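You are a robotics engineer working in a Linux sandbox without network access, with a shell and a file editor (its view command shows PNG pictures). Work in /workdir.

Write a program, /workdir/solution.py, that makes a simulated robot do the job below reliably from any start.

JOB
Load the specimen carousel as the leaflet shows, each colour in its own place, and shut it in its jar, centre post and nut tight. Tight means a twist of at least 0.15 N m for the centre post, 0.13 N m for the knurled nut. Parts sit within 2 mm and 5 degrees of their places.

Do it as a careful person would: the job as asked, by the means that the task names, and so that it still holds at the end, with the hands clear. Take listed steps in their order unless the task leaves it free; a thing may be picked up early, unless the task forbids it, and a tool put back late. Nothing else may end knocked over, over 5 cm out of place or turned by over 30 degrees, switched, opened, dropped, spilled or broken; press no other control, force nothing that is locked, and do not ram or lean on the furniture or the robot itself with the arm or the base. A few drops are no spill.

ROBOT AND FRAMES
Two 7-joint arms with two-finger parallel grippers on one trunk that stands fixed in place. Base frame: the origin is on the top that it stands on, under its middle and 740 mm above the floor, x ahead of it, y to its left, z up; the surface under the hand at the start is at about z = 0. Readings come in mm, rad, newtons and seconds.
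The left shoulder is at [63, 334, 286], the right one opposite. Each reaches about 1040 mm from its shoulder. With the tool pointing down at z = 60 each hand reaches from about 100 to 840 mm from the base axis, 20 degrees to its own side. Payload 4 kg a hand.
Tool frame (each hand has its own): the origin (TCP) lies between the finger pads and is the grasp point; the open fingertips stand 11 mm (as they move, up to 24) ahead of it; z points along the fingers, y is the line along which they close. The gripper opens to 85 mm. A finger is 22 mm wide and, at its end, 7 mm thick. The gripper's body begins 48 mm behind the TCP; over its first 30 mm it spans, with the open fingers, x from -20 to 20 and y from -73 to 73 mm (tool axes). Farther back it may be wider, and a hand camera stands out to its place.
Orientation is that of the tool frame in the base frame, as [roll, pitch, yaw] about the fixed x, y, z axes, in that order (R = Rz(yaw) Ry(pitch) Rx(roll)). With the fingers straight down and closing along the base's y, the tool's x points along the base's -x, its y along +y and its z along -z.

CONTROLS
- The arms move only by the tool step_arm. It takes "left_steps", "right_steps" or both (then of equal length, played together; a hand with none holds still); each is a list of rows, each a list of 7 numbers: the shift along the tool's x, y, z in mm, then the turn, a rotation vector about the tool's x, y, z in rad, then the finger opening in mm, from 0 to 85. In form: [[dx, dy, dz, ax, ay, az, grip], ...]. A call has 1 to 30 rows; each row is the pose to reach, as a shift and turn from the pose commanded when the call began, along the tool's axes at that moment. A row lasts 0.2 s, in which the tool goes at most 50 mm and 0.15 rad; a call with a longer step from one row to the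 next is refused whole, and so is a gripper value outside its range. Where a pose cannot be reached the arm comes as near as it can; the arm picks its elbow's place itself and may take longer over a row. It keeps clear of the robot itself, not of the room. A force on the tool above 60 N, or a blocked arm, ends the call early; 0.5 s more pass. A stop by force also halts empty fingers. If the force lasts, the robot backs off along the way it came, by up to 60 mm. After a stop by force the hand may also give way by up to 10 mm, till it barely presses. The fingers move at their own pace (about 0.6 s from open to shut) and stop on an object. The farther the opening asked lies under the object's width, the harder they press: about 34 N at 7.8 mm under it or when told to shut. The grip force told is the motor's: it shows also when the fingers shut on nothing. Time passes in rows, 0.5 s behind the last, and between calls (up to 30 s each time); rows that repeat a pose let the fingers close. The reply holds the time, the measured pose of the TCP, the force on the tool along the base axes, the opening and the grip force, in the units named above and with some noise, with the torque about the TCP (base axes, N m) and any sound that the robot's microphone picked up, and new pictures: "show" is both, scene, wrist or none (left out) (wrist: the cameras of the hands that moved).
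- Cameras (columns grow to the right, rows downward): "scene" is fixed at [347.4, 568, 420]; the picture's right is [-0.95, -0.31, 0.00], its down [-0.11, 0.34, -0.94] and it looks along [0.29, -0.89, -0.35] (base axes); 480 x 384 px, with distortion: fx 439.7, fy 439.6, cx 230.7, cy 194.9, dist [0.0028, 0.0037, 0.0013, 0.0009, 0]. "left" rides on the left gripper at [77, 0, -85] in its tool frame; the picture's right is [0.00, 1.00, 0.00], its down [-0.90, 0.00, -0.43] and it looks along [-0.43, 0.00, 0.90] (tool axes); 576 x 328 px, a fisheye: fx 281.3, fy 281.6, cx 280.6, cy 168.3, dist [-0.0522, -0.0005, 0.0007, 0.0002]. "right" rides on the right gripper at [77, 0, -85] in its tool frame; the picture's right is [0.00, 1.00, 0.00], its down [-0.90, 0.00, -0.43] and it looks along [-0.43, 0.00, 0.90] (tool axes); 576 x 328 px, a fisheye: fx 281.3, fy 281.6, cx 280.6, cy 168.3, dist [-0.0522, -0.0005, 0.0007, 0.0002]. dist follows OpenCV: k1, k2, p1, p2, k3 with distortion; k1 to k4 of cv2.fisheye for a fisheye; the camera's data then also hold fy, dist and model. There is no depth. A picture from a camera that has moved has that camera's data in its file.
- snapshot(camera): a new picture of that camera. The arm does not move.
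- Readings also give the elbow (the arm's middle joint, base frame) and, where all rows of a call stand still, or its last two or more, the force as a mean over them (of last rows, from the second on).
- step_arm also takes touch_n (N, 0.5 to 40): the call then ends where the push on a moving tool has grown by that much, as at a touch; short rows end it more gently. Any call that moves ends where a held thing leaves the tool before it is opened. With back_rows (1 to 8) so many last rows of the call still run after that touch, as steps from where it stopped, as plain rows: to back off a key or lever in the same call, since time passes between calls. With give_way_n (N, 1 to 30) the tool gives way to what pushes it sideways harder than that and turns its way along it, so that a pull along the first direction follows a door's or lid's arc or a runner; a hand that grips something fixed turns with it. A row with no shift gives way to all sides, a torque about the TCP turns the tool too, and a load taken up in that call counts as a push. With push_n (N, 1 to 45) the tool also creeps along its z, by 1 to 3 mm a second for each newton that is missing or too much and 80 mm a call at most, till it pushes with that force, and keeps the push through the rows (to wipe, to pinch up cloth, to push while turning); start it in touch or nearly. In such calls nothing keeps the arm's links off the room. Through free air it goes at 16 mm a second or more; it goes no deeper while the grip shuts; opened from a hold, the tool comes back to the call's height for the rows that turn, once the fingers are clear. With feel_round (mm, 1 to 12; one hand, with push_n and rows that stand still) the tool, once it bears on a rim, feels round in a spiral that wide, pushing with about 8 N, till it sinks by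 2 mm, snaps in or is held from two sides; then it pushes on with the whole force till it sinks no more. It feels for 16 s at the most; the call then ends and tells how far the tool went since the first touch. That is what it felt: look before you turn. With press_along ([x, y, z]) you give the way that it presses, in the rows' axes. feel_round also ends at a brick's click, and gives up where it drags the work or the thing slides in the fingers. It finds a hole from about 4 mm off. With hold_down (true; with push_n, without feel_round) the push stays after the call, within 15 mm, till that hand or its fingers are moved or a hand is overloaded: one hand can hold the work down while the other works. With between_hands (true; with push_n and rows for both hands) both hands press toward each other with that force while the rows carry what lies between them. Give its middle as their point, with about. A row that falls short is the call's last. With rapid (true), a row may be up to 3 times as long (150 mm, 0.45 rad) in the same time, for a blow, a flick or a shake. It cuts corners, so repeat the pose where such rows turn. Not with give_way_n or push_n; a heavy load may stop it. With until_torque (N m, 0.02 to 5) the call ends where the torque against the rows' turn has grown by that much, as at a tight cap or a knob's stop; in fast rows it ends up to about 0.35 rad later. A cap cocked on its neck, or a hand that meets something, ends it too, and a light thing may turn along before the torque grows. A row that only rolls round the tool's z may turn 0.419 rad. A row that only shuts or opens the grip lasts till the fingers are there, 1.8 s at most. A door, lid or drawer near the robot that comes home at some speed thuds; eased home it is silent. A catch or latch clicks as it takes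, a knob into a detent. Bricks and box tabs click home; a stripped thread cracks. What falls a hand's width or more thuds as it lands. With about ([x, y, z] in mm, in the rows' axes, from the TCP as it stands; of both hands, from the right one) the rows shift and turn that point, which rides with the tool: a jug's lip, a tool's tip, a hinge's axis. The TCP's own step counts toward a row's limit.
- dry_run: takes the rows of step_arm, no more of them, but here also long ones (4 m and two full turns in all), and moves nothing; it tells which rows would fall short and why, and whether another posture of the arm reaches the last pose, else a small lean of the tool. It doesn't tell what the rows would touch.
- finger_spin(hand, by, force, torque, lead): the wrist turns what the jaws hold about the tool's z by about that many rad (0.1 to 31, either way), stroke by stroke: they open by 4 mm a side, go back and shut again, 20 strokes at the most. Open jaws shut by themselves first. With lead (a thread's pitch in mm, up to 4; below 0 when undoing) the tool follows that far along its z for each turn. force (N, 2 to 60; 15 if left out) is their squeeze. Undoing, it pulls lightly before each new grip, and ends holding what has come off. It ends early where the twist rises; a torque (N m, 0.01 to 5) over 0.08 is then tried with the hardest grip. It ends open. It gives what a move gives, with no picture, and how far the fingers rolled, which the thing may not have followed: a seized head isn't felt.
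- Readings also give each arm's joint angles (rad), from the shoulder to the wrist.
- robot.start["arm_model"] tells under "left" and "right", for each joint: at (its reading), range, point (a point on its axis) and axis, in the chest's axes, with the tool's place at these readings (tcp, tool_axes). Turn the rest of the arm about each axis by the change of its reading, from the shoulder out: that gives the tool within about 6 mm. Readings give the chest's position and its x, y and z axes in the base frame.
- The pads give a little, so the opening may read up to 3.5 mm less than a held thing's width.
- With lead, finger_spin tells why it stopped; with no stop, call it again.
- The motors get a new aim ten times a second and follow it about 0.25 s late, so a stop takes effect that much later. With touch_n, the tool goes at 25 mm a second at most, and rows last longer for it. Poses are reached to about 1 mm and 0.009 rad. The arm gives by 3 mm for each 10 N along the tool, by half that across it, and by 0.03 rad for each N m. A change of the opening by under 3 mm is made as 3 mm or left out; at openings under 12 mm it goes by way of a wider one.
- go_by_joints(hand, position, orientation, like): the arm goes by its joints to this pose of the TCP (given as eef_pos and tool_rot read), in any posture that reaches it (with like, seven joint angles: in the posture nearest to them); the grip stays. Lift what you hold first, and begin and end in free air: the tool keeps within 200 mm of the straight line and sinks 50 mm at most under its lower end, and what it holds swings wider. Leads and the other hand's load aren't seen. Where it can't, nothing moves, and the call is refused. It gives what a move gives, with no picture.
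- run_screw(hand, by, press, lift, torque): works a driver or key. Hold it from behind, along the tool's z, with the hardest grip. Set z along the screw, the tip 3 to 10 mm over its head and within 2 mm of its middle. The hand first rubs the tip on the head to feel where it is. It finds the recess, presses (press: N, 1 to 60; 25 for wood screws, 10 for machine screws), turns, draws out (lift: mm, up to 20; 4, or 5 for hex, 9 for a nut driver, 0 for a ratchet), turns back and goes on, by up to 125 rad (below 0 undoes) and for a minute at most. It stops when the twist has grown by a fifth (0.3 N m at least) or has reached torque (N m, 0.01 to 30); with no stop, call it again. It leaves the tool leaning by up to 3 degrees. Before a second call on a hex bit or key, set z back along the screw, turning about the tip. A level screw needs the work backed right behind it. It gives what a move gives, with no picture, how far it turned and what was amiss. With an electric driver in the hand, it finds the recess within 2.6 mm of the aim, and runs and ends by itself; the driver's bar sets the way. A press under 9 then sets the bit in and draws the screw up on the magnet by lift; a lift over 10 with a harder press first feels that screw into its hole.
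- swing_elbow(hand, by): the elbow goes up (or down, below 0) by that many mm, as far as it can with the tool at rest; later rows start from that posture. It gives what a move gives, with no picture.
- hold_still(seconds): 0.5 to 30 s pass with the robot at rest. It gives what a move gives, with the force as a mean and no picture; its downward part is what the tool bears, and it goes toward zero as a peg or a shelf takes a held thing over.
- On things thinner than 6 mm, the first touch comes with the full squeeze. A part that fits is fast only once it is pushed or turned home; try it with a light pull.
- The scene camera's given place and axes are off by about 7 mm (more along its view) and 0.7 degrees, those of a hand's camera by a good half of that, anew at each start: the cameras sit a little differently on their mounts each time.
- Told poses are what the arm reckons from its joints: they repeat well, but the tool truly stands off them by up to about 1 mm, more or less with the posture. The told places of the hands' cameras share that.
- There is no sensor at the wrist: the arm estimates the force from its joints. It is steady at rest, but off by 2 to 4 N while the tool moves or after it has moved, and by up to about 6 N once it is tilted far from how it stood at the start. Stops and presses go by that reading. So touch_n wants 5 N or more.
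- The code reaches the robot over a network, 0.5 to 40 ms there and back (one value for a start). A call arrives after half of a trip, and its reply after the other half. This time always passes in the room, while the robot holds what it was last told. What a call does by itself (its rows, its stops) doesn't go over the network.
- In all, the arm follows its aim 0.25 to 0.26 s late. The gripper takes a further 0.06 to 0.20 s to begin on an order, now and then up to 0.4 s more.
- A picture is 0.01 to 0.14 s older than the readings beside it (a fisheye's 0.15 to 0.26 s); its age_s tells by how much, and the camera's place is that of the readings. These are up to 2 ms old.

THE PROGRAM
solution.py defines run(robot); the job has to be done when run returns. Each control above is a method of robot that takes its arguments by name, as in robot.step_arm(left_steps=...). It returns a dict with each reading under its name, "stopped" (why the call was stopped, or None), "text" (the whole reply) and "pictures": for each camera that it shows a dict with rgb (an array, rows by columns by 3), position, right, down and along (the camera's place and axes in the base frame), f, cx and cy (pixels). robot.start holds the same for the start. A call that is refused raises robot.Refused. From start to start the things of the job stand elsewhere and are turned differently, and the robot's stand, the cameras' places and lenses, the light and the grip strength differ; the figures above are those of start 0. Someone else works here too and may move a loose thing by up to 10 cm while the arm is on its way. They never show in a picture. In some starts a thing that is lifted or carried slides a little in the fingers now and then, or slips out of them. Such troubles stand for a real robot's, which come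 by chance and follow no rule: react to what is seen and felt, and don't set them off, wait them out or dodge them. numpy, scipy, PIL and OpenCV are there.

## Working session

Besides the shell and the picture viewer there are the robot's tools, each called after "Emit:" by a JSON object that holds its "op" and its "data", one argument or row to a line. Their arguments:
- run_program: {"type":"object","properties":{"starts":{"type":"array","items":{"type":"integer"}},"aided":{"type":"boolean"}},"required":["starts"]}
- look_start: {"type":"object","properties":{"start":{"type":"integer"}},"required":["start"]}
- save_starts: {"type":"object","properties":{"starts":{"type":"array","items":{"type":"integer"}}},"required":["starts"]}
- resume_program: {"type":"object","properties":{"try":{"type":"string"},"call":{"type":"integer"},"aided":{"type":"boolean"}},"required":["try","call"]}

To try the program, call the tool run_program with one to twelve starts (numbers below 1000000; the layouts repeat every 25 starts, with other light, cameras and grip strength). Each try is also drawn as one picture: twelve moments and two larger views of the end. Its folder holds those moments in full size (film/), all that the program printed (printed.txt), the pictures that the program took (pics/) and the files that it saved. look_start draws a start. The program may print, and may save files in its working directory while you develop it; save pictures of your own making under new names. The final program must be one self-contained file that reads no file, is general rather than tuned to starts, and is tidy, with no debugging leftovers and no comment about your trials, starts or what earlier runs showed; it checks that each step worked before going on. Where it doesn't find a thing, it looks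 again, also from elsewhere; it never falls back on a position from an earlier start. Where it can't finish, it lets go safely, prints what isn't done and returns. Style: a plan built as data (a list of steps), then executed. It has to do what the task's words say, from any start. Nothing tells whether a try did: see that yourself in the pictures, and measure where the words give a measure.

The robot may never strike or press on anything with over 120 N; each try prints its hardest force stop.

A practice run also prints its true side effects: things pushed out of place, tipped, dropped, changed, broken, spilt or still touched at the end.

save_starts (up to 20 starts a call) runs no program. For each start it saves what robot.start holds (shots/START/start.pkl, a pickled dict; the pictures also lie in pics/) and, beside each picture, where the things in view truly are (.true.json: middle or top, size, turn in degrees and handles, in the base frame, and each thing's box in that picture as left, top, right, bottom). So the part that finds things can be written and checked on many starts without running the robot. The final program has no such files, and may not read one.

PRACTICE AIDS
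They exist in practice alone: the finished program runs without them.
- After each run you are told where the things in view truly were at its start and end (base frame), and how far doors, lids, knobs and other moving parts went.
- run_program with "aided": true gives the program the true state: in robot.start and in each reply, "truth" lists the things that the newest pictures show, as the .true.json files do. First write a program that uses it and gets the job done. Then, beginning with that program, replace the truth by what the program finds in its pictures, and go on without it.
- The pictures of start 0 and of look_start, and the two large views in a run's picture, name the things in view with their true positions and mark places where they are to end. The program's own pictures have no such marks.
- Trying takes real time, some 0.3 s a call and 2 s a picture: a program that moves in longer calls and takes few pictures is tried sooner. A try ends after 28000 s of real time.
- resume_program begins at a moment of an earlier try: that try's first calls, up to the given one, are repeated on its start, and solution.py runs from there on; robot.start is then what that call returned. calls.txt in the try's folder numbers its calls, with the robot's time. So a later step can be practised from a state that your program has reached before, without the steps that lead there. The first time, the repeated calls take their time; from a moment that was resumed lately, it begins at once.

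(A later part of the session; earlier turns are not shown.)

```bash
cd /workdir && cat src/g_hand.py
```

```text
# ---------------------------------------------------------------- looking, taking and putting down

LOOK_GAP = 45           # the hand looks at a part from this far off before it takes it
CAMERA_TILT = 0.445     # with this tilt the camera looks straight down
BERTH = 12              # by this much the hand passes over things
CLEAR, FAINT = 0.55, 0.35       # the merits of a sighting that is trusted at once, and at last
LOOKOUTS = [np.array([x, y]) for x in (400, 580, 760, 940) for y in (-600, -360, -120, 120)]


def lookouts(near):
    """The place itself, and then places ever farther off."""
    return [near[:2], *sorted(LOOKOUTS, key=lambda place: np.linalg.norm(place - near[:2]))]


class Hand:
    """The working arm with its camera, and the part that it holds."""

    def __init__(self, robot, bench):
        self.arm, self.bench = Arm(robot, "right"), bench
        self.camera = Camera(robot.start["pictures"]["right"], self.arm.pose)
        self.held, self.hold, self.held_width = None, None, 0

    # -------- moving

    def points_at(self, stance, openings):
        load = [moved(self.hold, part_points(self.held.shape))] if self.held else []
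        return moved(tool_pose(stance), np.concatenate([hand_points(round(opening)) for opening in openings] + load))

    def clear_height(self, stance, openings):
        """The least height of the stance at which the hand, with what it holds, passes over the things there."""
        points = self.points_at(stance, openings)
        return stance[2] + BERTH + (self.bench.level_at(points, BERTH, self.held) - points[:, 2]).max()

    def crowding(self, stance, opening, part, *further):
        """How hard the things round the part hem the hand in at the stance and above it; infinite if it can't go there."""
        stances = [stance, raised(stance, LOOK_GAP), raised(stance, 15), *further]
        if not all(self.arm.reaches(stance) for stance in stances):
            return np.inf
        points = np.concatenate([moved(tool_pose(stance), hand_points(round(opening))) for stance in stances])
        gaps, trespass = self.bench.gaps(points, part, self.held), self.bench.trespass(points)
        if min(gaps.min(), points[:, 2].min()) < 0.3 or trespass > 40:
            return np.inf
        return ((np.maximum(7 - gaps, 0) ** 2).sum() + trespass) / 10

    def route(self, goal, openings):
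        """Corners that lead to over the goal. A held part goes no higher than it has to, so that it can't fall far."""
        start = self.arm.stance
        line = [self.arm.within_reach(stance) for stance in [start, *between(start, goal, 20)]]
        heights = np.array([self.clear_height(stance, openings) for stance in line])
        heights[0], heights[-1] = max(heights[0], start[2] + (20 if self.held else 0)), max(heights[-1], goal[2])
        if self.held:
            ramp = 10 * np.arange(len(line))
            heights = np.maximum.accumulate(np.maximum.accumulate((heights - ramp)[::-1])[::-1] + ramp)
            return [raised(stance, height - stance[2]) for stance, height in zip(line, heights)]
        return [raised(end, max(heights.max(), 85) - end[2]) for end in (start, goal)]

    def travel(self, *ending, grip=None):
        """Go over the things on the way and through the last corners; return the view from there."""
        grip = None if self.held else grip
        corners = [*self.route(ending[0], {self.arm.width, grip or self.arm.width}), *ending]
        return self.go(along(self.arm.stance, corners, 25 if self.held else 40), grip)

    def go(self, stances, grip=None):
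        """Go through the stances and return the view from the last."""
        stances = [self.arm.within_reach(stance) for stance in stances]
        arrived = self.arm.sweep(stances + stances[-1:], grip, show="wrist")
        self.check_grip()
        self.arm.true_up()
        if not arrived or np.linalg.norm(self.arm.pose[:3, 3] - stances[-1][:3]) > 15:
            raise Trouble(f"the arm didn't get where it was sent ({self.arm.stopped})")
        return View(self.camera, self.arm.reply["pictures"]["right"]["rgb"], self.arm.pose, self.arm.width)

    # -------- looking

    def lookout(self, spot):
        """The stance at which the camera looks straight down from that spot, or from as near to it as is safe."""
        stance = self.arm.within_reach(stance_with(self.camera.mount[:3, 3], spot, 0, CAMERA_TILT))
        while self.bench.trespass(self.points_at(stance, [OPEN])) > 0:
            stance = self.arm.within_reach(displaced(stance, -10 * LEAFLET_SIDE))
        return raised(stance, max(self.clear_height(stance, [SHUT, OPEN]) - stance[2], 0))

    def look_at(self, place, height):
        """Two views, side by side, from this height over the place."""
        first = self.travel(self.lookout(np.array([place[0], place[1] - height / 4, height])), grip=15)
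        return [first, self.travel(self.lookout(first.eye[:3, 3] + (0, height / 2, 0)))]

    def close_sightings(self, part, place, height, examined):
        """Look at the place, and then from close by at whatever seems to be the part and wasn't examined before."""
        for merit, pose in self.bench.sightings(part, self.look_at(place, height), place, 200)[:6]:
            spot = spot_under(part.shape, pose)
            log("seems", part.name, "%.2f" % merit, spot, "%.2f" % pose[2, 2])  # dev
            if merit > 0.25 and all(np.linalg.norm((spot - other)[:2]) > 15 for other in examined):
                examined.append(spot)
                yield from self.bench.sightings(part, self.look_at(spot, spot[2] + part.shape.top + 165), spot, 30)[:1]

    def search(self, part):
        """Look for a part, first where it was seen last. The longer that takes, the less clearly it has to show."""
        near = self.bench.base.pose[:3, 3] if part.last_seen is None else part.last_seen
        best, best_pose = 0, None
        for height, examined in ((250, [spot for _, spot in part.misses[1:]]), (210, [])):
            for count, place in enumerate(lookouts(near)):
                for merit, pose in self.close_sightings(part, place, height, examined):
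                    log("close", "%.2f" % merit, spot_under(part.shape, pose).round(), "%.2f" % pose[2, 2])  # dev
                    if merit > best:
                        best, best_pose = merit, pose
                    if best > CLEAR:
                        break
                if best > max(CLEAR - 0.04 * count, FAINT):
                    part.pose = best_pose
                    return
        raise DeadEnd(f"the {part.name} is nowhere to be seen")

    def measure(self, part, view):
        """Measure a part that rests close by; tell whether it is there."""
        pose, share = fit_resting([view], part.shape, part.pose, 6, 0.2)
        if part.kind == "plate":
            pose = pose @ pose_of(0, turn((key_hole_bearing([view], pose[:3, 3])[0] - yaw_of(pose)) * UP))
            pose, share = settle(lambda at, reach: plate_traces([view], at, reach), pose, (2, 2, 0, 0, 0, 0.05), (2, 1.5))
        match = coat_match([view], part.shape, part.paint, pose)
        log("measure", part.name, "shift", pose[:3, 3] - part.pose[:3, 3], "share %.2f paint %.2f" % (share, match))  # dev
        if share > 0.42 and match > 0.3:
            part.pose = pose
        return part.pose is pose

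    def doubt(self, part):
        """Stop relying on where the part was; if that was in the rack, the rack may have been moved."""
        if part.racked:
            self.bench.follow_rack(self.look_at(self.bench.rack.pose[:3, 3], 300))
        else:
            part.lose()

    # -------- taking

    def drawbacks(self, part, stance):
        """What speaks against a grasp: that it has failed, or that the plate's key hole can't be seen and turned home."""
        cost = REGRIP * sum(np.abs(stance - miss)[3:].max() < 0.25 for miss, _ in part.misses)
        if part.kind == "plate":
            from_key, base = stance[3] - yaw_of(part.pose), self.bench.base.pose
            swing = wrapped(yaw_of(base) + from_key - self.arm.bearing(base[:3, 3]))
            cost += 1.5 * (1 - np.cos(from_key)) + (0.3 * abs(swing) if abs(swing) < 2.1 else REGRIP)
        return cost

    def best_grasp(self, part, limit=np.inf):
        """The stance at which the part is best taken, its width there and the opening; None if there is none."""
        bearing, options = self.arm.bearing(part.pose[:3, 3]), []
        for stances, cost, width in (standing_grasps if is_upright(part.pose) else fallen_grasps)(part.shape, part.pose, bearing):
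            cost += work_left(part.shape, np.linalg.inv(tool_pose(stances[0])) @ part.pose)
            options += [(cost + 0.5 * abs(stance[3] - bearing) + self.drawbacks(part, stance) + price, (stance, width, width + spare))
                        for stance in stances for spare, price in ((12, 0), (6, 1))]

        def crowding(choice):
            grasp, _, opening = choice
            return self.crowding(grasp, opening, part, *(backed_off(grasp, gap) for gap in (15, 30, LOOK_GAP)))

        return cheapest(options, crowding, limit)

    def take(self, part):
        """Look at the part from close by and grip it. If it doesn't show there, it is sought; if found there again, taken."""
        doubted = None
        for _ in range(6):
            if part.pose is None:
                self.search(part)
            expected, choice = part.pose, self.best_grasp(part)
            if choice is None:
                part.lose()
                raise Trouble(f"there is no room to take the {part.name}")
            grasp, width, opening = choice
            log("grasp", part.name, grasp, "width %.1f opening %.1f" % (width, opening))  # dev
            view = self.travel(backed_off(grasp, LOOK_GAP), grip=opening)
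            if self.measure(part, view) or (doubted is not None and distance(doubted, expected) < 3):
                motion = part.pose @ np.linalg.inv(expected)
                if distance(part.pose, expected) < 4 and abs(yaw_of(motion)) < 0.25:
                    return self.grip(part, self.arm.stance_of(motion @ tool_pose(grasp)), width)
            else:
                self.doubt(part)
            doubted = expected
        raise Trouble(f"the {part.name} doesn't stay where it is seen")

    def grip(self, part, grasp, width):
        opening = self.arm.grip
        self.arm.move(backed_off(grasp, LOOK_GAP - 10), grasp, stride=5, touch_n=8)
        arrived = np.linalg.norm(self.arm.pose[:3, 3] - grasp[:3]) < 3
        if arrived:
            self.arm.jaws(SHUT)
        if not (arrived and (width - 3.5 if is_upright(part.pose) else 4) < self.arm.width < width + 2):
            part.misses.append((grasp, spot_under(part.shape, part.pose)))
            self.arm.jaws(opening)
            self.doubt(part)
            raise Trouble(f"the fingers didn't get hold of the {part.name}")
        self.held, self.hold, self.held_width = part, np.linalg.inv(self.arm.pose) @ part.pose, self.arm.width
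        self.hold[1, 3] = (np.linalg.inv(tool_pose(grasp)) @ part.pose)[1, 3]

    def check_grip(self):
        part = self.held
        if part and (self.arm.width < self.held_width / 2 or "left the tool" in (self.arm.stopped or "")):
            part.pose, self.held = self.arm.pose @ self.hold, None
            part.lose()
            raise Trouble(f"the {part.name} slipped out of the fingers")

    def check_hold(self, view):
        """Measure how the held part sits in the fingers, and whether it has slid; tell whether it shows there."""
        shape, axes, expected = self.held.shape, view.tool[:3, :3], view.tool @ self.hold
        tracer = shape_tracer([view], shape)
        guess = best_shift([view], shape, expected, grid(3, 0.5, axes[:, 0], 0.2 * axes[:, 1]))[0]
        pose, share = settle(tracer, guess, (2, 0.5, 0, 0, 0, 0), (1.5, 1.25), axes)
        guess = best_shift([view], shape, expected, grid(6, 0.5, axes[:, 0], axes[:, 2]))[0]
        slid, slid_share = settle(tracer, guess, (2, 0.5, 2, 0, 0.1, 0), (3, 1.5, 1.25), axes)
        log("hold", self.held.name, self.hold[:3, 3], "shift", (pose - expected)[:3, 3] @ axes, "%.2f" % share, "free", (slid - expected)[:3, 3] @ axes,  # dev
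            np.degrees(Rotation.from_matrix(slid[:3, :3] @ expected[:3, :3].T).as_rotvec() @ axes), "%.2f" % slid_share)  # dev
        if slid_share > share + 0.15:
            pose, share = slid, slid_share
        if self.held.kind == "plate":
            pose = settle(lambda at, reach: plate_traces([view], at, reach), pose, (0, 0, 0, 0, 0, 0.06), (6, 3, 1.5))[0]
            log("yaw in hand %.1f" % np.degrees(yaw_of(pose @ np.linalg.inv(expected))))  # dev
        if share > 0.35:
            self.hold = np.linalg.inv(view.tool) @ pose
        return share > 0.35

    # -------- putting down

    def placing(self, pose, heading):
        """The stance at which the held part is upright at the pose. The plate's key decides the heading."""
        tilt = np.arctan2(self.hold[0, 2], -self.hold[2, 2])
        if self.held.kind == "plate":
            bearing = self.arm.bearing(pose[:3, 3])
            heading = bearing + wrapped(yaw_of(pose) - yaw_of(tool_pose([0, 0, 0, bearing, tilt]) @ self.hold))
        return stance_with(self.hold[:3, 3], pose[:3, 3], heading, tilt)

    def release_crowding(self, stance):
        return self.crowding(stance, self.held_width + 8.5, self.held, raised(stance, 30))

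    def best_heading(self, pose):
        """The heading at which the held part is best put at the pose; None if there is no room."""
        return cheapest([(0.5 * abs(swing), self.arm.bearing(pose[:3, 3]) + swing) for swing in SWINGS],
                        lambda heading: self.release_crowding(self.placing(pose, heading)))

    def lower(self, goal, entry):
        """Bring the held part down till it touches, slowly from entry mm above goal on; tell how far above goal it is."""
        aimed = displaced(goal, (self.arm.aim - self.arm.pose)[:3, 3] * (1, 1, 0))
        corners = slack_taken_up(raised(aimed, entry + 2))
        self.arm.play(along(self.arm.stance, corners, 5) + between(corners[-1], raised(aimed, -6), 2.5), touch_n=9)
        self.check_grip()
        log("lower", self.held.name, self.arm.pose[:3, 3] - goal[:3], "comp", aimed[:2] - goal[:2])  # dev
        return self.arm.pose[2, 3] - goal[2]

    def insert(self, goal, entry, highest):
        """Lower the held part to goal and, if it stops short, feel for the way in; tell whether it went in."""
        if self.lower(goal, entry) > 2.5:
            self.arm.feel_round(10)
            self.check_grip()
            log("felt", self.arm.pose[:3, 3] - goal[:3])  # dev
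        return -3 < self.arm.pose[2, 3] - goal[2] < highest

    def let_go(self):
        """Open the fingers a little and rise; return the view from there."""
        self.held = None
        self.arm.jaws(self.held_width + 8.5)
        return self.go(between(self.arm.stance, raised(self.arm.stance, LOOK_GAP), 15))

    def best_release(self):
        """The stance at which the held part is best put down to be taken again, and the lean at which it then rests."""
        part, here = self.held, self.arm.pose[:3, 3]
        middle, options = moved(self.hold, part.shape.middle * UP), []
        ways = [way for way in releases(part.shape, self.hold) if way[0] < np.inf]
        for spot in self.bench.bare_spots(part, 18) or self.bench.bare_spots(part, 3):
            bearing = self.arm.bearing(spot)
            too_far = not self.arm.reaches(np.r_[spot + (part.shape.top + 2 * LOOK_GAP) * UP, bearing, 0])
            cost = np.linalg.norm(spot - here) / 50 + REGRIP * too_far
            options += [(cost + price + 0.5 * abs(swing), (spot, bearing + swing, price, *way))
                        for price, *way in ways for swing in SWINGS[::2]]

        def stance_for(choice):
            spot, heading, _, _, tilt, height = choice
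            return stance_with(middle, spot + height * UP, heading, tilt)

        def hindrance(choice):
            spot, _, price, rest, _, _ = choice
            cost = self.release_crowding(stance_for(choice))
            if rest and cost < np.inf:
                trial = resting(part.shape, spot, rest, heading_of(tool_pose(stance_for(choice)) @ self.hold))
                cost += 4 * (self.best_grasp(replace(part, pose=trial, misses=[]), price - 2) is None)
            return cost

        choice = cheapest(options, hindrance)
        if choice is None:
            raise Trouble(f"there is no room to put the {part.name} down")
        return stance_for(choice), choice[3]

    def set_aside(self):
        """Put the held part down on the bare top."""
        part, (stance, rest) = self.held, self.best_release()
        log("aside", part.name, stance, "rest %.2f" % rest)  # dev
        self.travel(raised(stance, 22))
        self.lower(stance, 4)
        pose = self.arm.pose @ self.hold
        part.pose, part.misses = pose_of(moved(pose, part.shape.middle * UP) * (1, 1, 0), turn(yaw_of(pose) * UP)), []
        if rest:
            part.lose()
        self.let_go()
```

```bash
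cd /workdir && cat src/h_job.py src/i_plan.py; cat choose.py dev.py
```

```text
# ---------------------------------------------------------------- the steps of the job

PARKING = (250, 380, 330)
ELBOW_UP = (0.4, 0.0, 0.0, 1.8, 0.0, 0.9, -0.4)
SURVEY = np.array([(440, -170, 450), (520, -40, 300), (660, -360, 380), (880, -400, 320)])

# how far above its seat, or above the start of its thread, a part may first touch
ENTRY = {"plate": 35, "post": 7, "mount": 7, "collar": 9, "stub": 8, "lid": 30, "nut": 5}


@dataclass(frozen=True)
class Thread:
    pitch: float
    length: float       # from where it catches down to the seat
    tight: float        # the twist that the job asks for, in N m


class Job:
    def __init__(self, robot, parts):
        self.robot, self.bench = robot, Bench(parts)
        self.hand = Hand(robot, self.bench)
        self.arm = self.hand.arm

    @property
    def plate_is_on(self):
        return self.bench.of_kind("plate")[0].seated

    # -------- getting ready

    def park_idle_hand(self):
        idle = Arm(self.robot, "left")
        if not idle.move(np.r_[PARKING, idle.stance[3:]]):
            raise Trouble("the left hand didn't get out of the way")

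    def survey(self):
        """Find the base, calibrate the camera on it, and find every part."""
        hand, bench, middle = self.hand, self.bench, SURVEY.mean(0)
        self.arm.move(raised(self.arm.stance, 400 - self.arm.stance[2]))
        self.arm.go_by_joints(hand.lookout(SURVEY[0]), ELBOW_UP)
        views = [hand.go(between(self.arm.stance, hand.lookout(spot), 40), OPEN) for spot in SURVEY]
        centre, clarity = find_seal(views, middle, 350)
        log("seal", centre, clarity)  # dev
        if clarity < 0.3:
            centre = self.search_base(middle)
        hand.camera.grey = bench_colour(views, centre)
        close = [hand.travel(np.r_[centre[:2], 100, heading, 0], grip=OPEN) for heading in (-1.4, 0, 1.4)]
        views = [View(hand.camera, view.rgb, view.tool, view.opening) for view in views]
        centre, share = calibrate(views + close, centre)
        log("calibrated", centre, share, hand.camera.mount[:3, 3], hand.camera.grey)  # dev
        if share < 0.5:
            raise Trouble("the base's red ring doesn't show clearly")
        bench.put_base(pose_of(centre, turn(key_pin_bearing(close, centre)[0] * UP)))
        bench.spot_all(views, middle)
        bench.note_ground()
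        for part in bench.parts:
            if part.pose is None:
                hand.search(part)
        bench.put_rack()

    # -------- keeping track of the carousel

    def search_base(self, near):
        for place, height in zip([near[:2], *lookouts(near)], chain([280], repeat(450))):
            view = self.hand.travel(self.hand.lookout(np.r_[place, height]), grip=OPEN)
            centre, clarity = find_seal([view], view.eye[:3, 3], 250)
            if clarity > 0.3:
                return centre
        raise Trouble("the base is nowhere to be seen")

    def measure_carousel(self, view):
        """Measure where the base stands, with the plate if that is on it; tell whether it is there."""
        hand, bench = self.hand, self.bench
        occluders = [(part.shape, part.pose) for part in bench.parts if part.seated and part.kind != "lid"]
        if hand.held and hand.held.kind != "lid":
            occluders.append((hand.held.shape, view.tool @ hand.hold))
        on_plate = [(shape, pose) for shape, pose in occluders if shape is not SHAPES["plate"]]

        def tracer(pose, reach):
            rim = plate_traces([view], pose, reach, on_plate, PLATE_SEAT) if self.plate_is_on else []
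            return seal_traces([view], pose, reach, occluders) + rim

        expected = pose_of(bench.base.pose[:3, 3] * (1, 1, 0), bench.base.pose[:3, :3])
        pose, share = settle(tracer, expected, (3, 3, 0.5, 0, 0, 0.008 * self.plate_is_on), (6, 3, 1.5))
        log("carousel", pose[:3, 3], "%.1f" % np.degrees(yaw_of(pose)), "shift", (pose - bench.base.pose)[:3, 3], "share %.2f" % share)  # dev
        if share > 0.5:
            bench.put_base(pose)
        return share > 0.5

    def find_carousel_again(self):
        hand, bench = self.hand, self.bench
        if hand.held and hand.held.kind in ("plate", "lid"):
            hand.set_aside()
        centre = self.search_base(bench.base.pose[:3, 3])
        bench.put_base(pose_of(centre, bench.base.pose[:3, :3]))
        views = hand.look_at(centre, 260)
        centre = settle(lambda pose, reach: seal_traces(views, pose, reach), bench.base.pose, (3, 3, 0, 0, 0, 0), (4, 2))[0][:3, 3]
        bearing = key_hole_bearing(views, centre + PLATE_SEAT * UP) if self.plate_is_on else key_pin_bearing(views, centre)
        bench.put_base(pose_of(centre, turn(bearing[0] * UP)))
        bench.note_ground()
        if not self.measure_carousel(views[-1]):
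            raise Trouble("the carousel can't be made out")

    # -------- loading it

    def aim(self, part, heading):
        """Hold the part over its seat and look; return the stance at which it would sit there, or None if it can't."""
        hand, bench = self.hand, self.bench
        hover = raised(hand.placing(bench.place_of(part), heading), ENTRY[part.kind] + (20 if part.kind in ("post", "nut") else 16))
        if part.kind == "plate":
            hover = displaced(hover, polar(-20, hover[3]))      # so that the red ring shows beside it
        view = hand.travel(*slack_taken_up(hover))
        if not (hand.check_hold(view) and is_ready(part.shape, hand.hold)):
            return hand.set_aside()
        if not self.measure_carousel(view):
            return self.find_carousel_again()
        place = bench.place_of(part)
        hole = hole_near(view, place[:3, 3]) if part.kind == "stub" else None
        log("hole", None if hole is None else hole - place[:3, 3])  # dev
        return hand.placing(place if hole is None else pose_of(hole), heading)

    def bring(self, part):
        """Get the part over its seat, held straight; return the stance at which it would sit there."""
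        hand = self.hand
        for _ in range(8):
            if hand.held is None:
                hand.take(part)
            heading = hand.best_heading(self.bench.place_of(part)) if is_ready(part.shape, hand.hold) else None
            goal = hand.set_aside() if heading is None else self.aim(part, heading)
            if goal is not None:
                return goal
        raise Trouble(f"the {part.name} couldn't be brought over its place")

    def sits(self, part):
        return part.pose is not None and is_upright(part.pose) and distance(part.pose, self.bench.place_of(part)) < 2.5

    def fit(self, part):
        """Put the part into its seat on the carousel, and see that it stays there."""
        hand, bench = self.hand, self.bench
        if part.pose is None:
            hand.search(part)
        if hand.held or not self.sits(part):
            if not hand.insert(self.bring(part), ENTRY[part.kind], 4.5):
                raise Trouble(f"the {part.name} didn't go in")
            part.pose = bench.place_of(part)
            view = hand.let_go()
            part.pose, share = fit_resting([view], part.shape, part.pose, 4)
            log("left", part.name, (part.pose - bench.place_of(part))[:3, 3], "share %.2f" % share)  # dev
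            if share < 0.35 or not self.sits(part):
                part.lose()
                self.find_carousel_again()
                raise Trouble(f"the {part.name} doesn't show in its place")
        part.seated, part.pose = True, bench.place_of(part)

    def tighten(self, thread):
        """Spin what is between the fingers till it resists; tell whether it ran down its thread and is tight."""
        needed, rolled, force = 2 * np.pi * thread.length / thread.pitch, 0, 15
        for _ in range(6):
            rolled += self.arm.spin(18, force, 1.6 * thread.tight, thread.pitch)
            stop = self.arm.stopped or ""
            if "torque asked" in stop or number_after("at about", stop) > 1.15 * thread.tight:
                return rolled > 0.6 * needed
            if rolled > needed + 20:
                break
            force = 60 if stop else force
        return False

    def screw_on(self, part, thread):
        """Set the part on its thread and turn it till it is tight."""
        hand = self.hand
        if not hand.insert(raised(self.bring(part), thread.length), ENTRY[part.kind], 2.5):
            raise Trouble(f"the {part.name} didn't go onto its thread")
        if not self.tighten(thread):
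            self.unscrew(thread)
            raise Trouble(f"the {part.name} didn't run down its thread")
        DEV.twist_test(self)  # dev
        part.seated, part.pose = True, self.bench.place_of(part)
        hand.let_go()

    def unscrew(self, thread):
        for _ in range(4):
            self.arm.spin(-20, 30, 1.0, thread.pitch)
            if self.arm.width < self.hand.held_width + 2:
                return self.arm.jaws(SHUT)
        raise DeadEnd(f"the {self.hand.held.name} is stuck on its thread")

    # -------- after a mishap, and at the end

    def recover(self, afresh):
        """Get clear after a step went wrong; to begin afresh, put the part down and measure the carousel anew."""
        self.arm.move(self.arm.within_reach(raised(self.arm.stance, 30)), stride=15)
        self.hand.check_grip()
        if afresh and self.hand.held:
            self.hand.set_aside()
            self.find_carousel_again()

    def withdraw(self):
        hand = self.hand
        if hand.held and self.arm.width > hand.held_width + 2:
            hand.let_go()
        elif hand.held:
            hand.set_aside()
        hand.go(between(self.arm.stance, raised(self.arm.stance, 120), 40))
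        self.arm.jaws(OPEN)


# ---------------------------------------------------------------- the plan

# The leaflet's places, in degrees from the key pin, anticlockwise as seen from above, in its order.
MOUNTS = {"black": 60, "red": 300, "green": 180}
STUBS = {"yellow": 36, "black": 72, "orange": 108, "blue": 144, "white": 180,
         "red": 216, "teal": 252, "pink": 288, "green": 324, "purple": 0}
ATTEMPTS = 8


@dataclass
class Step:
    title: str
    action: callable
    arguments: tuple = ()


def seat_at(height, radius=0, degrees=0):
    return pose_of(polar(radius, np.radians(degrees), height))


def make_plan():
    def fitting(name, kind, paint, seat):
        return Step(f"put the {name} in its place", Job.fit, (Part(name, kind, paint, seat),))

    def screwing(name, kind, paint, seat, thread):
        return Step(f"screw the {name} tight", Job.screw_on, (Part(name, kind, paint, seat), thread))

    return [
        Step("move the left hand aside", Job.park_idle_hand),
        Step("find the parts", Job.survey),
        fitting("plate", "plate", "white", seat_at(PLATE_SEAT)),
        screwing("centre post", "post", "brass", seat_at(44), Thread(pitch=1.25, length=4.8, tight=0.15)),
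        *(fitting(f"{paint} mount", "mount", paint, seat_at(24, 34, degrees)) for paint, degrees in MOUNTS.items()),
        *(fitting(f"{paint} mount's collar", "collar", "copper", seat_at(34, 34, degrees)) for paint, degrees in MOUNTS.items()),
        *(fitting(f"{paint} stub", "stub", paint, seat_at(PLATE_TOP, 66, degrees)) for paint, degrees in STUBS.items()),
        fitting("lid", "lid", "white", seat_at(16)),
        screwing("knurled nut", "nut", "black", seat_at(82), Thread(pitch=1.0, length=7.1, tight=0.13)),
    ]


def carry_out(job, step):
    """Try the step till it works; tell whether it did."""
    for attempt in range(ATTEMPTS):
        log("=== STEP", step.title)  # dev
        try:
            if attempt:
                job.recover(afresh=attempt % 3 == 0)
            step.action(job, *step.arguments)
            return True
        except (Trouble, DeadEnd, job.robot.Refused) as trouble:
            print(f"{step.title}: {trouble}")
            log("TROUBLE", trouble)  # dev
            if isinstance(trouble, DeadEnd):
                break
    return False


def run(robot):
    robot = DEV.begin(robot)  # dev
    plan = make_plan()
    job = Job(robot, [step.arguments[0] for step in plan if step.arguments])
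    plan = DEV.choose(job, plan)  # dev
    while plan and carry_out(job, plan[0]):
        plan.pop(0)
    carry_out(job, Step("take the hand away", Job.withdraw))
    print("Not done: " + "; ".join(step.title for step in plan) if plan else "The carousel is loaded and shut in its jar.")
    DEV.end()  # dev
VARIANT = 0
def arm_drops(s, job, names, seed):
    rng = np.random.default_rng(seed); real = s.robot; names = set(names)
    class Dropper:
        def __getattr__(self, name): return getattr(real, name)
        def step_arm(self, **kw):
            h = job.hand; rows = kw.get("right_steps")
            if rows and h.held and h.held.name in names and len(rows) > 6 and "touch_n" not in kw:
                names.discard(h.held.name); k = int(rng.integers(1, min(8, len(rows) - 3) if rng.random() < .6 else len(rows) - 3))
                if h.held.kind in ("plate", "lid"):
                    d = rng.uniform(135, 180); k = next(i for i, r in enumerate(rows) if np.linalg.norm((moved(h.arm.aim, r[:3]) - job.bench.base.pose[:3, 3])[:2]) < d + 25)
                for r in rows[k:k + 2]: r[6] = h.held_width + 7
                log("DROP", h.held.name, "row", k, "of", len(rows), moved(h.arm.aim, rows[k][:3]))
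                r = dict(real.step_arm(**{**kw, "right_steps": rows[:k + 2]})); r["stopped"] = "the held thing left the tool"; return r
            return real.step_arm(**kw)
    s.robot = Dropper()
def wander(job):
    h, arm, b = job.hand, job.arm, job.bench; rng = np.random.default_rng(DEV.seed)
    n = 0
    while n < MOVES:
        spot = np.array([rng.uniform(330, 950), rng.uniform(-680, 150), 0])
        if b.trespass(spot) > 0: continue
        if rng.random() < .3:
            log("LOOK", spot); h.look_at(spot, rng.choice([175, 210, 250])); n += 1
        else:
            for k in range(30):
                st = np.r_[spot + 25 * UP, arm.bearing(spot) + rng.choice(SWINGS), rng.choice([0, rng.choice(TILTS), .82])]
                if all(arm.reaches(x) for x in (st, raised(st, 45), backed_off(st, 45))): break
            else: continue
            top = raised(st, 45); top = raised(top, max(0, h.clear_height(top, [30]) - top[2]))
            if b.trespass(h.points_at(st, [30])) > 20: continue
            log("GOAL", top, "swing %.2f bend %.2f" % (top[3] - arm.bearing(top), arm.bend(top))); h.travel(top, grip=30); n += 1
        e = arm.reply["right_elbow"] - arm.shoulder
        log("POST sag %.0f room %.0f q5 %.2f err %.1f" % (arm.highest_elbow(arm.stance)[2] - e[2], elbow_room(e), arm.joints[5], distance(arm.aim, arm.pose)))
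def choose(s, job, plan):
    if np.linalg.norm(np.array(LAYOUTS[s.layout]) - s.start["right_eef_pos"]) > 1: return plan
    of = lambda *kinds: [st for st in plan if not st.arguments or st.arguments[0].kind in kinds]
    rng = np.random.default_rng(s.layout + SEED); name = lambda kind, n: list(rng.choice([p.name for p in job.bench.of_kind(kind)], n, replace=False))
    mode = MODES.get(s.layout)
    if mode == "stubs": arm_drops(s, job, name("stub", 5), s.layout + SEED); return of("plate", "stub")
    if mode == "parts": arm_drops(s, job, name("post", 1) + name("mount", 2) + name("collar", 2), s.layout + SEED); return of("plate", "post", "mount", "collar")
    if mode == "rings": arm_drops(s, job, name("mount", 3) + name("collar", 3), s.layout + SEED); return of("plate", "mount", "collar")
    if mode == "wide": arm_drops(s, job, ["plate", "lid"], s.layout + SEED); return of("plate", "lid")
    if mode == "wander": global ATTEMPTS; ATTEMPTS = 2; s.seed = s.layout + SEED; return plan[:2] + [Step("wander", wander)]
    if mode == "top": arm_drops(s, job, ["plate", "lid", "knurled nut"], s.layout + SEED); return of("plate", "post", "lid", "nut")
    return plan
SEED = 100; MOVES = 70
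MODES = {1: "wander", 2: "wander", 0: "wide", 3: "wide", 4: "wide", 5: "rings", 6: "stubs", 7: "stubs", 8: "stubs", 9: "rings", 10: "parts", 11: "stubs"}


# ---- development harness
import pickle, time
np.set_printoptions(precision=2, suppress=True, linewidth=220)
class Dev:
    def __init__(s): s.n = 0; s.texts = []; s.meta = {}; s.job = None; s.file = None; s.t0 = time.time()
    def begin(s, robot):
        s.robot = robot; s.start = robot.start; s.Refused = robot.Refused; s.file = open("log.txt", "w")
        s.layout = int(np.linalg.norm(np.array(LAYOUTS) - robot.start["right_eef_pos"], axis=1).argmin())
        return s
    def __getattr__(s, name):
        def call(**kw):
            s.n += 1
            r = getattr(s.robot, name)(**kw)
            rest = " ".join(l for l in r["text"].split("\n") if not l.startswith(("left_", "right_", "time", "chest", "right joints", "left joints")))
            s.texts.append(rest)
            if "right_eef_pos" in r:
                o = {k: v for k, v in kw.items() if not k.endswith("steps") and k not in ("hand", "like", "position", "orientation", "press_along")}
                log("  #%d %s[%d] %s t=%.1f p=%s rot=%s F=%s Tz=%.2f w=%.1f/%.0f q=%s %s" % (s.n, name[:4], len(kw.get("right_steps", ())), o, r["time"], r["right_eef_pos"], np.round(r["right_tool_rot"], 3).tolist(), r["right_contact_force"], r["right_ft_torque"][2], r["right_width"], r["right_grasp_force"], np.round(r["right_joint angles"], 2), rest[:260]))
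                if s.job:
                    j = s.job; h = j.hand
                    s.meta[s.n] = dict(pos=r["right_eef_pos"], rot=r["right_tool_rot"], width=r["right_width"], mount=h.camera.mount, grey=h.camera.grey, held=h.held and h.held.name, hold=None if h.hold is None else h.hold.copy(), base=j.bench.base.pose, rack=j.bench.rack.pose, ground=j.bench.ground and j.bench.ground.points[j.bench.ground.vertices], grip=h.arm.grip,
                                       parts={p.name: (p.kind, p.paint, None if p.pose is None else p.pose.copy(), p.seat if p.seated else None) for p in j.bench.parts})
                    if s.n % 5 == 0: s.end()
            return r
        return call
    def end(s): pickle.dump(s.meta, open("meta.pkl", "wb"))
    def twist_test(s, job):
        arm = job.arm; w = arm.width
        def tz(n=6): return np.mean([s.robot.hold_still(seconds=0.5)["right_ft_torque"][2] for _ in range(n)])
        if VARIANT != "twist": return
        st = arm.stance
        if arm.joints[6] < -2.3: arm.move(st + [0, 0, 0, 1.0, 0]); st = arm.stance
        t0 = tz(); arm.jaws(0); t1 = tz(); out = []
        for a in (0.03, 0.1, 0.3):
            arm.move(st - [0, 0, 0, a, 0]); out.append((a, round(float(st[3] - arm.stance_of(arm.pose)[3]), 3), round(tz(), 3)))
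        arm.jaws(w); log("twist open %.3f shut %.3f" % (t0, t1), out, "open %.3f" % tz())
    def choose(s, job, plan):
        s.job = job
        return choose(s, job, plan)
DEV = Dev()
def log(*a):
    if DEV.file: print("[%d]" % (time.time() - DEV.t0), *a, file=DEV.file, flush=True)
```

```bash
cd /workdir && cat src/b_see.py src/c_find.py
```

```text
# ---------------------------------------------------------------- pictures


class Camera:
    """The hand's fisheye: its lens, its place on the tool and the colour it gives the bench."""

    def __init__(self, picture, tool):
        self.focal = np.array([picture["f"], picture["fy"]])
        self.middle = np.array([picture["cx"], picture["cy"]])
        self.bend = np.r_[picture["dist"][::-1], 1.0]
        axes = Rotation.from_matrix(np.column_stack([picture[name] for name in ("right", "down", "along")]))
        self.mount = np.linalg.inv(tool) @ pose_of(picture["position"], axes.as_matrix())
        self.grey = np.full(3, 140, np.float32)
        rows, columns = picture["rgb"].shape[:2]
        self.field = np.zeros((rows, columns), np.uint8)
        cv2.circle(self.field, tuple(int(v) for v in self.middle), int(0.485 * columns), 1, -1)
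        self.field[:2] = self.field[-2:] = 0

    def pixels(self, points):
        off_axis = np.maximum(np.hypot(points[..., 0], points[..., 1]), 1e-9)
        angle = np.minimum(np.arctan2(off_axis, points[..., 2]), 1.6)
        scale = angle * np.polyval(self.bend, angle ** 2) / off_axis
        return points[..., :2] * scale[..., None] * self.focal + self.middle

    def clear_of_fingers(self, opening):
        mask = self.field.copy()
        for block in finger_blocks(opening):
            edges = np.linspace(block[:, None], block[None], 4).reshape(-1, 3)
            hull = cv2.convexHull(self.pixels(moved(np.linalg.inv(self.mount), edges)).round().astype(np.int32))
            cv2.fillConvexPoly(mask, hull, 0)
        return mask


def sample(image, pixels, method=cv2.INTER_LINEAR):
    grid = pixels.astype(np.float32).reshape(-1, pixels.shape[-2], 2)
    return cv2.remap(image, grid, None, method).reshape(pixels.shape[:-1] + image.shape[2:])


class View:
    """One picture, with the pose of the tool when it was taken."""

    def __init__(self, camera, rgb, tool, opening):
        self.camera, self.rgb, self.tool, self.opening = camera, rgb, tool, opening

    @cached_property
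    def image(self):
        """The colours, scaled so that the bench is (1, 1, 1)."""
        return self.rgb.astype(np.float32) / self.camera.grey

    @cached_property
    def slopes(self):
        smooth = cv2.GaussianBlur(self.image, (0, 0), 0.8)
        return [cv2.Sobel(smooth, -1, *order, scale=1 / 8) for order in ((1, 0), (0, 1))]

    @cached_property
    def clear(self):
        return self.camera.clear_of_fingers(self.opening)

    @property
    def eye(self):
        return self.tool @ self.camera.mount

    def project(self, points):
        return self.camera.pixels(moved(np.linalg.inv(self.eye), points))

    def sees(self, pixels):
        return sample(self.clear, pixels, cv2.INTER_NEAREST) > 0

    def across(self, points, directions):
        """Where an edge lies in the picture, and the direction across it there."""
        pixels = self.project(points)
        along = unit(self.project(points + 0.1 * directions) - pixels)
        return pixels, np.column_stack([along[:, 1], -along[:, 0]])

    def level(self, xs, ys, height):
        """The picture as a map of a level plane, indexed [x, y], and where the map is valid."""
        pixels = self.project(np.stack(np.broadcast_arrays(xs[:, None], ys[None], height), -1))
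        return sample(self.image, pixels), self.sees(pixels)

    def colours(self, points):
        pixels = self.project(points)
        return sample(self.image, pixels)[self.sees(pixels)]


def redness(colours):
    return (colours[..., 0] - colours[..., 1]) / (colours[..., 0] + colours[..., 1] + 0.5)


@dataclass
class Trace:
    """What a picture shows along an expected edge."""
    view: View
    points: np.ndarray      # the model points whose edge was found
    pixels: np.ndarray
    normals: np.ndarray
    sought: int             # how many model points were in sight

    def misfit(self, pose):
        return ((self.view.project(moved(pose, self.points)) - self.pixels) * self.normals).sum(1)


def trace(view, pose, points, directions, reach, sort="edge"):
    """Look across an expected line, up to reach pixels, for an edge or for the middle of a red stripe."""
    pixels, normals = view.across(moved(pose, points), directions @ pose[:3, :3].T)
    offsets = np.arange(-reach - 2, reach + 2.01, 0.25)
    lines = pixels[:, None] + offsets[:, None] * normals[:, None]
    if not len(lines):
        return Trace(view, points, pixels, normals, 0)
    colours = sample(view.image, lines)
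    if sort == "stripe":
        strength, least = gaussian_filter1d(redness(colours), 3, axis=1), 0.06
    else:
        strength, least = 4 * np.linalg.norm(gaussian_filter1d(colours, 2, axis=1, order=1), axis=2), 0.035
    offsets, strength = offsets[7:-7], strength[:, 7:-7]
    before, at, after = strength[:, :-2], strength[:, 1:-1], strength[:, 2:]
    peaks = np.where((at >= before) & (at >= after), at, 0)
    best = np.arange(len(lines)), (peaks * np.exp(-0.7 * (offsets[1:-1] / reach) ** 2)).argmax(1)
    shift = (before[best] - after[best]) / (2 * (before[best] + after[best] - 2 * at[best]) - 1e-9)
    found = pixels + (offsets[1:-1][best[1]] + 0.25 * np.clip(shift, -1, 1))[:, None] * normals
    in_sight = view.sees(lines).all(1)
    good = in_sight & (peaks[best] > least)
    return Trace(view, points[good], found[good], normals[good], int(in_sight.sum()))


def settle(tracer, pose, leeway, reaches, axes=np.eye(3)):
    """Fit a pose to what tracer(pose, reach) finds; leeway tells how far each of its six values may stray.

    Returns the pose and the share of the lines in sight that the pictures bear out."""
    basis = np.diag(leeway)[:, np.array(leeway) > 0]
    values = np.zeros(basis.shape[1])

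    def misfits(trial):
        at = shifted(pose, basis @ trial, axes)
        return np.concatenate([t.misfit(at) for t in traces])

    for reach in reaches:
        traces = tracer(shifted(pose, basis @ values, axes), reach)
        for _ in range(3):
            errors = misfits(values)
            slopes = np.column_stack([(misfits(values + step) - errors) / 1e-3 for step in 1e-3 * np.eye(len(values))])
            weights = 1 / (1 + (errors / (0.3 * reach)) ** 2)
            values = values - np.linalg.solve(slopes.T @ (weights[:, None] * slopes) + np.eye(len(values)),
                                              slopes.T @ (weights * errors) + values)
    borne_out = (np.abs(misfits(values)) < 0.9).sum() / max(sum(t.sought for t in traces), 25)
    return shifted(pose, basis @ values, axes), borne_out


def outline_from(view, shape, pose):
    return outline(shape, moved(np.linalg.inv(pose), view.eye[:3, 3]))


def best_shift(views, shape, pose, shifts):
    """The pose under the one of the shifts that lays the shape's outline best on the pictures' edges, and its score."""
    total, count = np.zeros(len(shifts)), np.zeros(len(shifts))
    for view in views:
        points, directions = outline_from(view, shape, pose)
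        points = moved(pose, points)
        normals = view.across(points, directions @ pose[:3, :3].T)[1]
        pixels = view.project(points + shifts[:, None])
        strength = np.linalg.norm(sum(sample(slope, pixels) * normals[:, [k]] for k, slope in enumerate(view.slopes)), axis=2)
        in_sight = view.sees(pixels)
        total += (in_sight * strength / (strength + 0.1)).sum(1)
        count += in_sight.sum(1)
    scores = total / (count + 20)
    return pose_of(pose[:3, 3] + shifts[scores.argmax()], pose[:3, :3]), scores.max()


def grid(span, step, first=np.eye(3)[0], second=np.eye(3)[1]):
    values = np.arange(-span, span + step / 2, step)
    return (values[:, None, None] * first + values[None, :, None] * second).reshape(-1, 3)


def shape_tracer(views, shape):
    return lambda pose, reach: [trace(view, pose, *outline_from(view, shape, pose), reach) for view in views]


def fit_resting(views, shape, pose, span, swing=0.06):
    """Measure where a part rests: flat on a known level, propped up on one side, or fallen over and pointing some way."""
    tracer, pose = shape_tracer(views, shape), best_shift(views, shape, pose, grid(span, 0.5))[0]
    if slope_of(pose) < 0.01:
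        return settle(tracer, pose, (3, 3, 0, 0, 0, 0), (1.5, 1.25))
    if is_upright(pose):
        return settle(tracer, pose, (3, 3, 2, 0.02, 0.02, 0), (4, 2, 1.25))
    return settle(tracer, pose, (3, 3, 0, 0, 0.02, swing), (2, 1.5, 1.25), turn(heading_of(pose) * UP))


# ---------------------------------------------------------------- the base and the plate


def seal_traces(views, pose, reach, occluders=()):
    traces = []
    for view in views:
        points, directions = circle(*SEAL)
        shows = in_the_open(view, moved(pose, points), occluders)
        traces.append(trace(view, pose, points[shows], directions[shows], reach, "stripe"))
    return traces


def in_the_open(view, points, occluders):
    """Which points are not hidden by one of the (shape, pose) pairs."""
    shows = np.ones(len(points), bool)
    for shape, pose in occluders:
        inverse = np.linalg.inv(pose)
        drums = [(radius + 1.5, bottom, top + 1) for radius, bottom, top in shape.drums]
        shows &= ~hidden(drums, moved(inverse, points), moved(inverse, view.eye[:3, 3]))
    return shows


def plate_traces(views, pose, reach, occluders=(), lift=0):
    """The rim of the plate, which lies lift above the pose, and the red ring round its key hole, on the x axis."""
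    radius, _, top = SHAPES["plate"].drums[0]
    ring, ring_directions = circle(KEY_RING, lift + top)
    lines = [(*circle(radius, lift + top), "edge"), (ring + (KEY_CIRCLE, 0, 0), ring_directions, "stripe")]
    traces = []
    for view in views:
        for points, directions, sort in lines:
            shows = in_the_open(view, moved(pose, points), occluders)
            traces.append(trace(view, pose, points[shows], directions[shows], reach, sort))
    return traces


def key_bearing(views, centre, mark):
    """The bearing about centre at which the red mark, given as points about its own middle, shows best."""
    bearings = np.radians(np.arange(0, 360, 0.5))
    total, count = np.zeros(len(bearings)), np.zeros(len(bearings))
    for view in views:
        pixels = view.project(centre + polar(KEY_CIRCLE, bearings)[:, None] + mark)
        in_sight = view.sees(pixels)
        total += (redness(sample(view.image, pixels)) * in_sight).sum(1)
        count += in_sight.sum(1)
    red = total / (count + 0.1 * len(mark))
    excess = np.maximum(red - (red.max() + np.median(red)) / 2, 0)
    excess *= np.abs(wrapped(bearings - bearings[red.argmax()])) < 0.2
    return np.angle(excess @ np.exp(1j * bearings)), red.max() - np.median(red)


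def key_pin_bearing(views, centre):
    mark = np.concatenate([circle(2.2, height)[0] for height in np.linspace(PLATE_SEAT + 1, KEY_PIN_TOP, 5)])
    return key_bearing(views, centre, mark)


def key_hole_bearing(views, centre):
    return key_bearing(views, centre, circle(KEY_RING, SHAPES["plate"].drums[0][2])[0])


def hole_near(view, spot):
    """Where the plate's dark pin hole near the spot lies, or None if it doesn't show."""
    xs, ys = (np.arange(-4, 4.1, 0.25) + c for c in spot[:2])
    image, valid = view.level(xs, ys, spot[2] - HOLE_SHADE)
    grey = image.mean(2)
    dark = np.maximum((np.median(grey) + grey.min()) / 2 - grey, 0)
    if not valid.all() or grey.min() > 0.6 * np.median(grey) or dark[1:-1, 1:-1].sum() < 0.98 * dark.sum():
        return None
    return np.array([dark.sum(1) @ xs / dark.sum(), dark.sum(0) @ ys / dark.sum(), spot[2]])


def ring_kernel(radius, blur=1.0):
    offsets = np.arange(-int(radius + 3 * blur), int(radius + 3 * blur) + 1)
    spots = offsets[:, None] + 1j * offsets[None]
    weights = np.exp(-0.5 * ((np.abs(spots) - radius) / blur) ** 2)
    return (weights / weights.sum()).astype(np.float32), np.angle(spots)


def convolved(image, kernel):
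    return cv2.filter2D(image.astype(np.float32), -1, kernel.astype(np.float32), borderType=cv2.BORDER_CONSTANT)


def find_seal(views, centre, span):
    """The middle of the base, by its red ring, and how well that shows."""
    xs, ys = (np.arange(c - span - 100, c + span + 100) for c in centre[:2])
    kernel = ring_kernel(SEAL[0])[0]
    best, place = 0, None
    for view in views:
        image, valid = view.level(xs, ys, SEAL[1])
        red = redness(image)
        stripe = np.clip(cv2.GaussianBlur(red, (0, 0), 1.5) - cv2.GaussianBlur(red, (0, 0), 6), 0, 0.04) * valid
        score = convolved(stripe / 0.04, kernel)
        i, j = np.unravel_index(score.argmax(), score.shape)
        if score[i, j] > best:
            best, place = score[i, j], np.array([xs[i], ys[j], 0])
    return place, best


def bench_colour(views, base):
    around = np.concatenate([circle(radius, 0)[0] for radius in range(115, 160, 5)]) + base
    raw = []
    for view in views:
        pixels = view.project(around)
        raw.append(sample(view.rgb, pixels)[view.sees(pixels)])
    return np.median(np.concatenate(raw), axis=0).astype(np.float32)


def calibrate(views, base):
    """Correct the camera's place on the tool from pictures of the base's red ring.

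    Returns the middle of the base and the share of the ring that the pictures bear out."""
    camera = views[0].camera
    given, leeway = camera.mount, np.array([4, 4, 4, 0.007, 0.007, 0.007])

    def adopt(values):
        camera.mount = given @ shifted(np.eye(4), values[:6] * leeway)
        return pose_of(base + np.r_[values[6:], 0])

    def misfits(values):
        pose = adopt(values)
        return np.concatenate([t.misfit(pose) for t in traces] + [values[:6]])

    values = np.zeros(8)
    for reach in (14, 8, 4, 2, 2):
        traces = seal_traces(views, adopt(values), reach)
        values = least_squares(misfits, values, loss="soft_l1", f_scale=0.4).x
    borne_out = min((np.abs(t.misfit(adopt(values))) < 1).sum() / max(t.sought, 1) for t in traces if t.sought > 30)
    return adopt(values)[:3, 3], borne_out


# ---------------------------------------------------------------- telling the parts apart

# hue in degrees with its leeway, then the ranges of saturation and of brightness (the bench has 1)
PAINTS = {
    "yellow": (54, 12, (0.45, 1), (0.6, 9)), "orange": (25, 11, (0.45, 1), (0.6, 9)),
    "red": (3, 11, (0.45, 1), (0.5, 9)), "pink": (345, 14, (0.15, 0.45), (0.8, 9)),
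    "purple": (283, 20, (0.3, 1), (0.4, 9)), "blue": (228, 18, (0.3, 1), (0.4, 9)),
    "teal": (178, 18, (0.3, 1), (0.5, 9)), "green": (125, 22, (0.25, 1), (0.4, 9)),
    "brass": (46, 11, (0.3, 1), (0.5, 9)), "copper": (27, 13, (0.22, 1), (0.5, 9)),
    "white": (0, 999, (0, 0.13), (0.95, 9)), "black": (0, 999, (0, 0.15), (0, 0.7)),
    "bench": (0, 999, (0, 0.07), (0.6, 1.4)), "grey": (0, 999, (0, 0.1), (0, 9)),
}


def tint(colours):
    """Hue, saturation and brightness of a patch; highlights have little say in it."""
    chroma = colours @ np.exp(2j * np.pi / 3 * np.arange(3))
    brightness = colours.max(1)
    return (np.degrees(np.angle(chroma.sum())) % 360,
            np.percentile(np.abs(chroma) / (brightness + 0.1), 70), np.median(brightness))


def within(value, low, high, fade):
    return np.exp(-(max(low - value, value - high, 0) / fade) ** 2)


def paint_match(colours, paint):
    if len(colours) < 8:
        return 0
    hue, saturation, brightness = tint(colours)
    wanted, leeway, saturations, brightnesses = PAINTS[paint]
    off = abs((hue - wanted + 180) % 360 - 180)
    return (within(off, 0, leeway / 2, leeway) * within(saturation, *saturations, 0.06)
            * within(brightness, *brightnesses, 0.15))


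def colours_at(views, shape, pose, points):
    """The colours at those of the points, given in the part's frame, that the part doesn't hide."""
    found = [np.zeros((0, 3))]
    for view in views:
        shows = ~hidden(shape.drums, points, moved(np.linalg.inv(pose), view.eye[:3, 3]))
        if shows.any():
            found.append(view.colours(moved(pose, points[shows])))
    return np.concatenate(found)


def coat_match(views, shape, paint, pose):
    """How well the part's face and the wall below it, or else its underside, show its paint."""
    inner, outer, height = shape.face
    depth = height - next(bottom for _, bottom, top in shape.drums if top == height)
    rings = [(radius, height) for radius in np.linspace(inner + 1, outer - 1, 3)]
    rings += [(outer, height - share * depth) for share in (0.2, 0.4, 0.6)]
    if pose[2, 2] < -0.9:
        rings, paint = [(outer - 1, 0)], "white" if shape is SHAPES["stub"] else paint
    return paint_match(colours_at(views, shape, pose, np.concatenate([circle(*ring, 3)[0] for ring in rings])), paint)


def ground_match(views, shape, spot):
    """How much the surface round a part looks like one that it may rest on."""
    around = colours_at(views, shape, pose_of(spot), circle(shape.radius + max(6, shape.middle), 0, 2)[0])
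    if len(around) < 8:
        return 0
    return paint_match(np.tile(np.median(around, axis=0), (8, 1)), "bench" if spot[2] < 5 else "grey")


def circle_map(view, xs, ys, radius, height, blur):
    """For each spot of a level plane, how much of a circle about it runs along edges, and how much is in sight."""
    image, valid = view.level(xs, ys, height)
    image = cv2.GaussianBlur(image, (0, 0), 0.8)
    slope = cv2.Sobel(image, -1, 0, 1, scale=1 / 8) + 1j * cv2.Sobel(image, -1, 1, 0, scale=1 / 8)
    lie = (slope ** 2).sum(2) / ((np.abs(slope) ** 2).sum(2) + 0.015 ** 2) * valid
    weights, angles = ring_kernel(radius, blur)
    return (convolved(lie.real, weights * np.cos(2 * angles)) + convolved(lie.imag, weights * np.sin(2 * angles)),
            convolved(valid, weights))


def candidates(views, rings, centre, span, blur=1.0):
    """Spots within span of centre, and on its level, over which the (radius, height) rings show, each with a score."""
    reach = int(span + rings[0][0] + 4)
    xs, ys = (np.arange(-reach, reach + 1) + c for c in centre[:2])
    maps = [circle_map(view, xs, ys, radius, centre[2] + height, blur) for view in views for radius, height in rings]
    score = sum(m[0] for m in maps) / (sum(m[1] for m in maps) + 0.2 * len(rings))
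    in_sight = np.max([m[1] for m in maps], axis=0) > 0.7
    peaks = np.argwhere((score == maximum_filter(score, 9)) & (score > 0.2 / blur) & in_sight)
    found = [(score[i, j], np.array([xs[i], ys[j], centre[2]])) for i, j in peaks]
    return [(score, spot) for score, spot in found if np.abs(spot - centre).max() <= span]


def standing_candidates(views, shape, centre, span, blur=1.0):
    return candidates(views, [shape.face[1:], *(mark for mark in shape.marks if mark[1])], centre, span, blur)


def fallen_candidates(views, shape, centre, span):
    return candidates(views, [(0.85 * shape.radius, 0.8 * min(shape.radius, shape.top))], centre, span, 2.0)


def standing_sightings(views, shape, paint, spots):
    """The poses at these spots that suit a standing part of this shape and paint, each with its merit."""
    found = []
    for spot in spots:
        if (len(found) < 12 and coat_match(views, shape, paint, pose_of(spot)) > 0.3
                and ground_match(views, shape, spot) > 0.3):
            pose, share = fit_resting(views, shape, pose_of(spot), 2)
            found.append((share * coat_match(views, shape, paint, pose) * ground_match(views, shape, pose[:3, 3]), pose))
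    return found


def fallen_sightings(views, shape, paint, spot):
    """The poses in which a part may have fallen over near the spot, each with its merit.

    A pose that accounts for more edges than the upright one has the greater merit."""
    def edges(pose):
        return sum(len(outline_from(view, shape, pose)[0]) for view in views)

    found, ground = [], ground_match(views, shape, spot)
    for rest in (rest for rest in shape.rests if rest and ground > 0.3):
        headings = np.radians(np.arange(0, 360, 15)) if rest < 180 else [0]
        guesses = [best_shift(views, shape, resting(shape, spot, np.radians(rest), heading), grid(4, 1))
                   for heading in headings]
        for _, guess in best_first((score * coat_match(views, shape, paint, pose), pose) for pose, score in guesses)[:2]:
            pose, share = fit_resting(views, shape, guess, 0.5, 0.3)
            weight = np.sqrt(edges(pose) / edges(pose_of(spot)))
            found.append((share * weight * coat_match(views, shape, paint, pose) * ground, pose))
    return found
```

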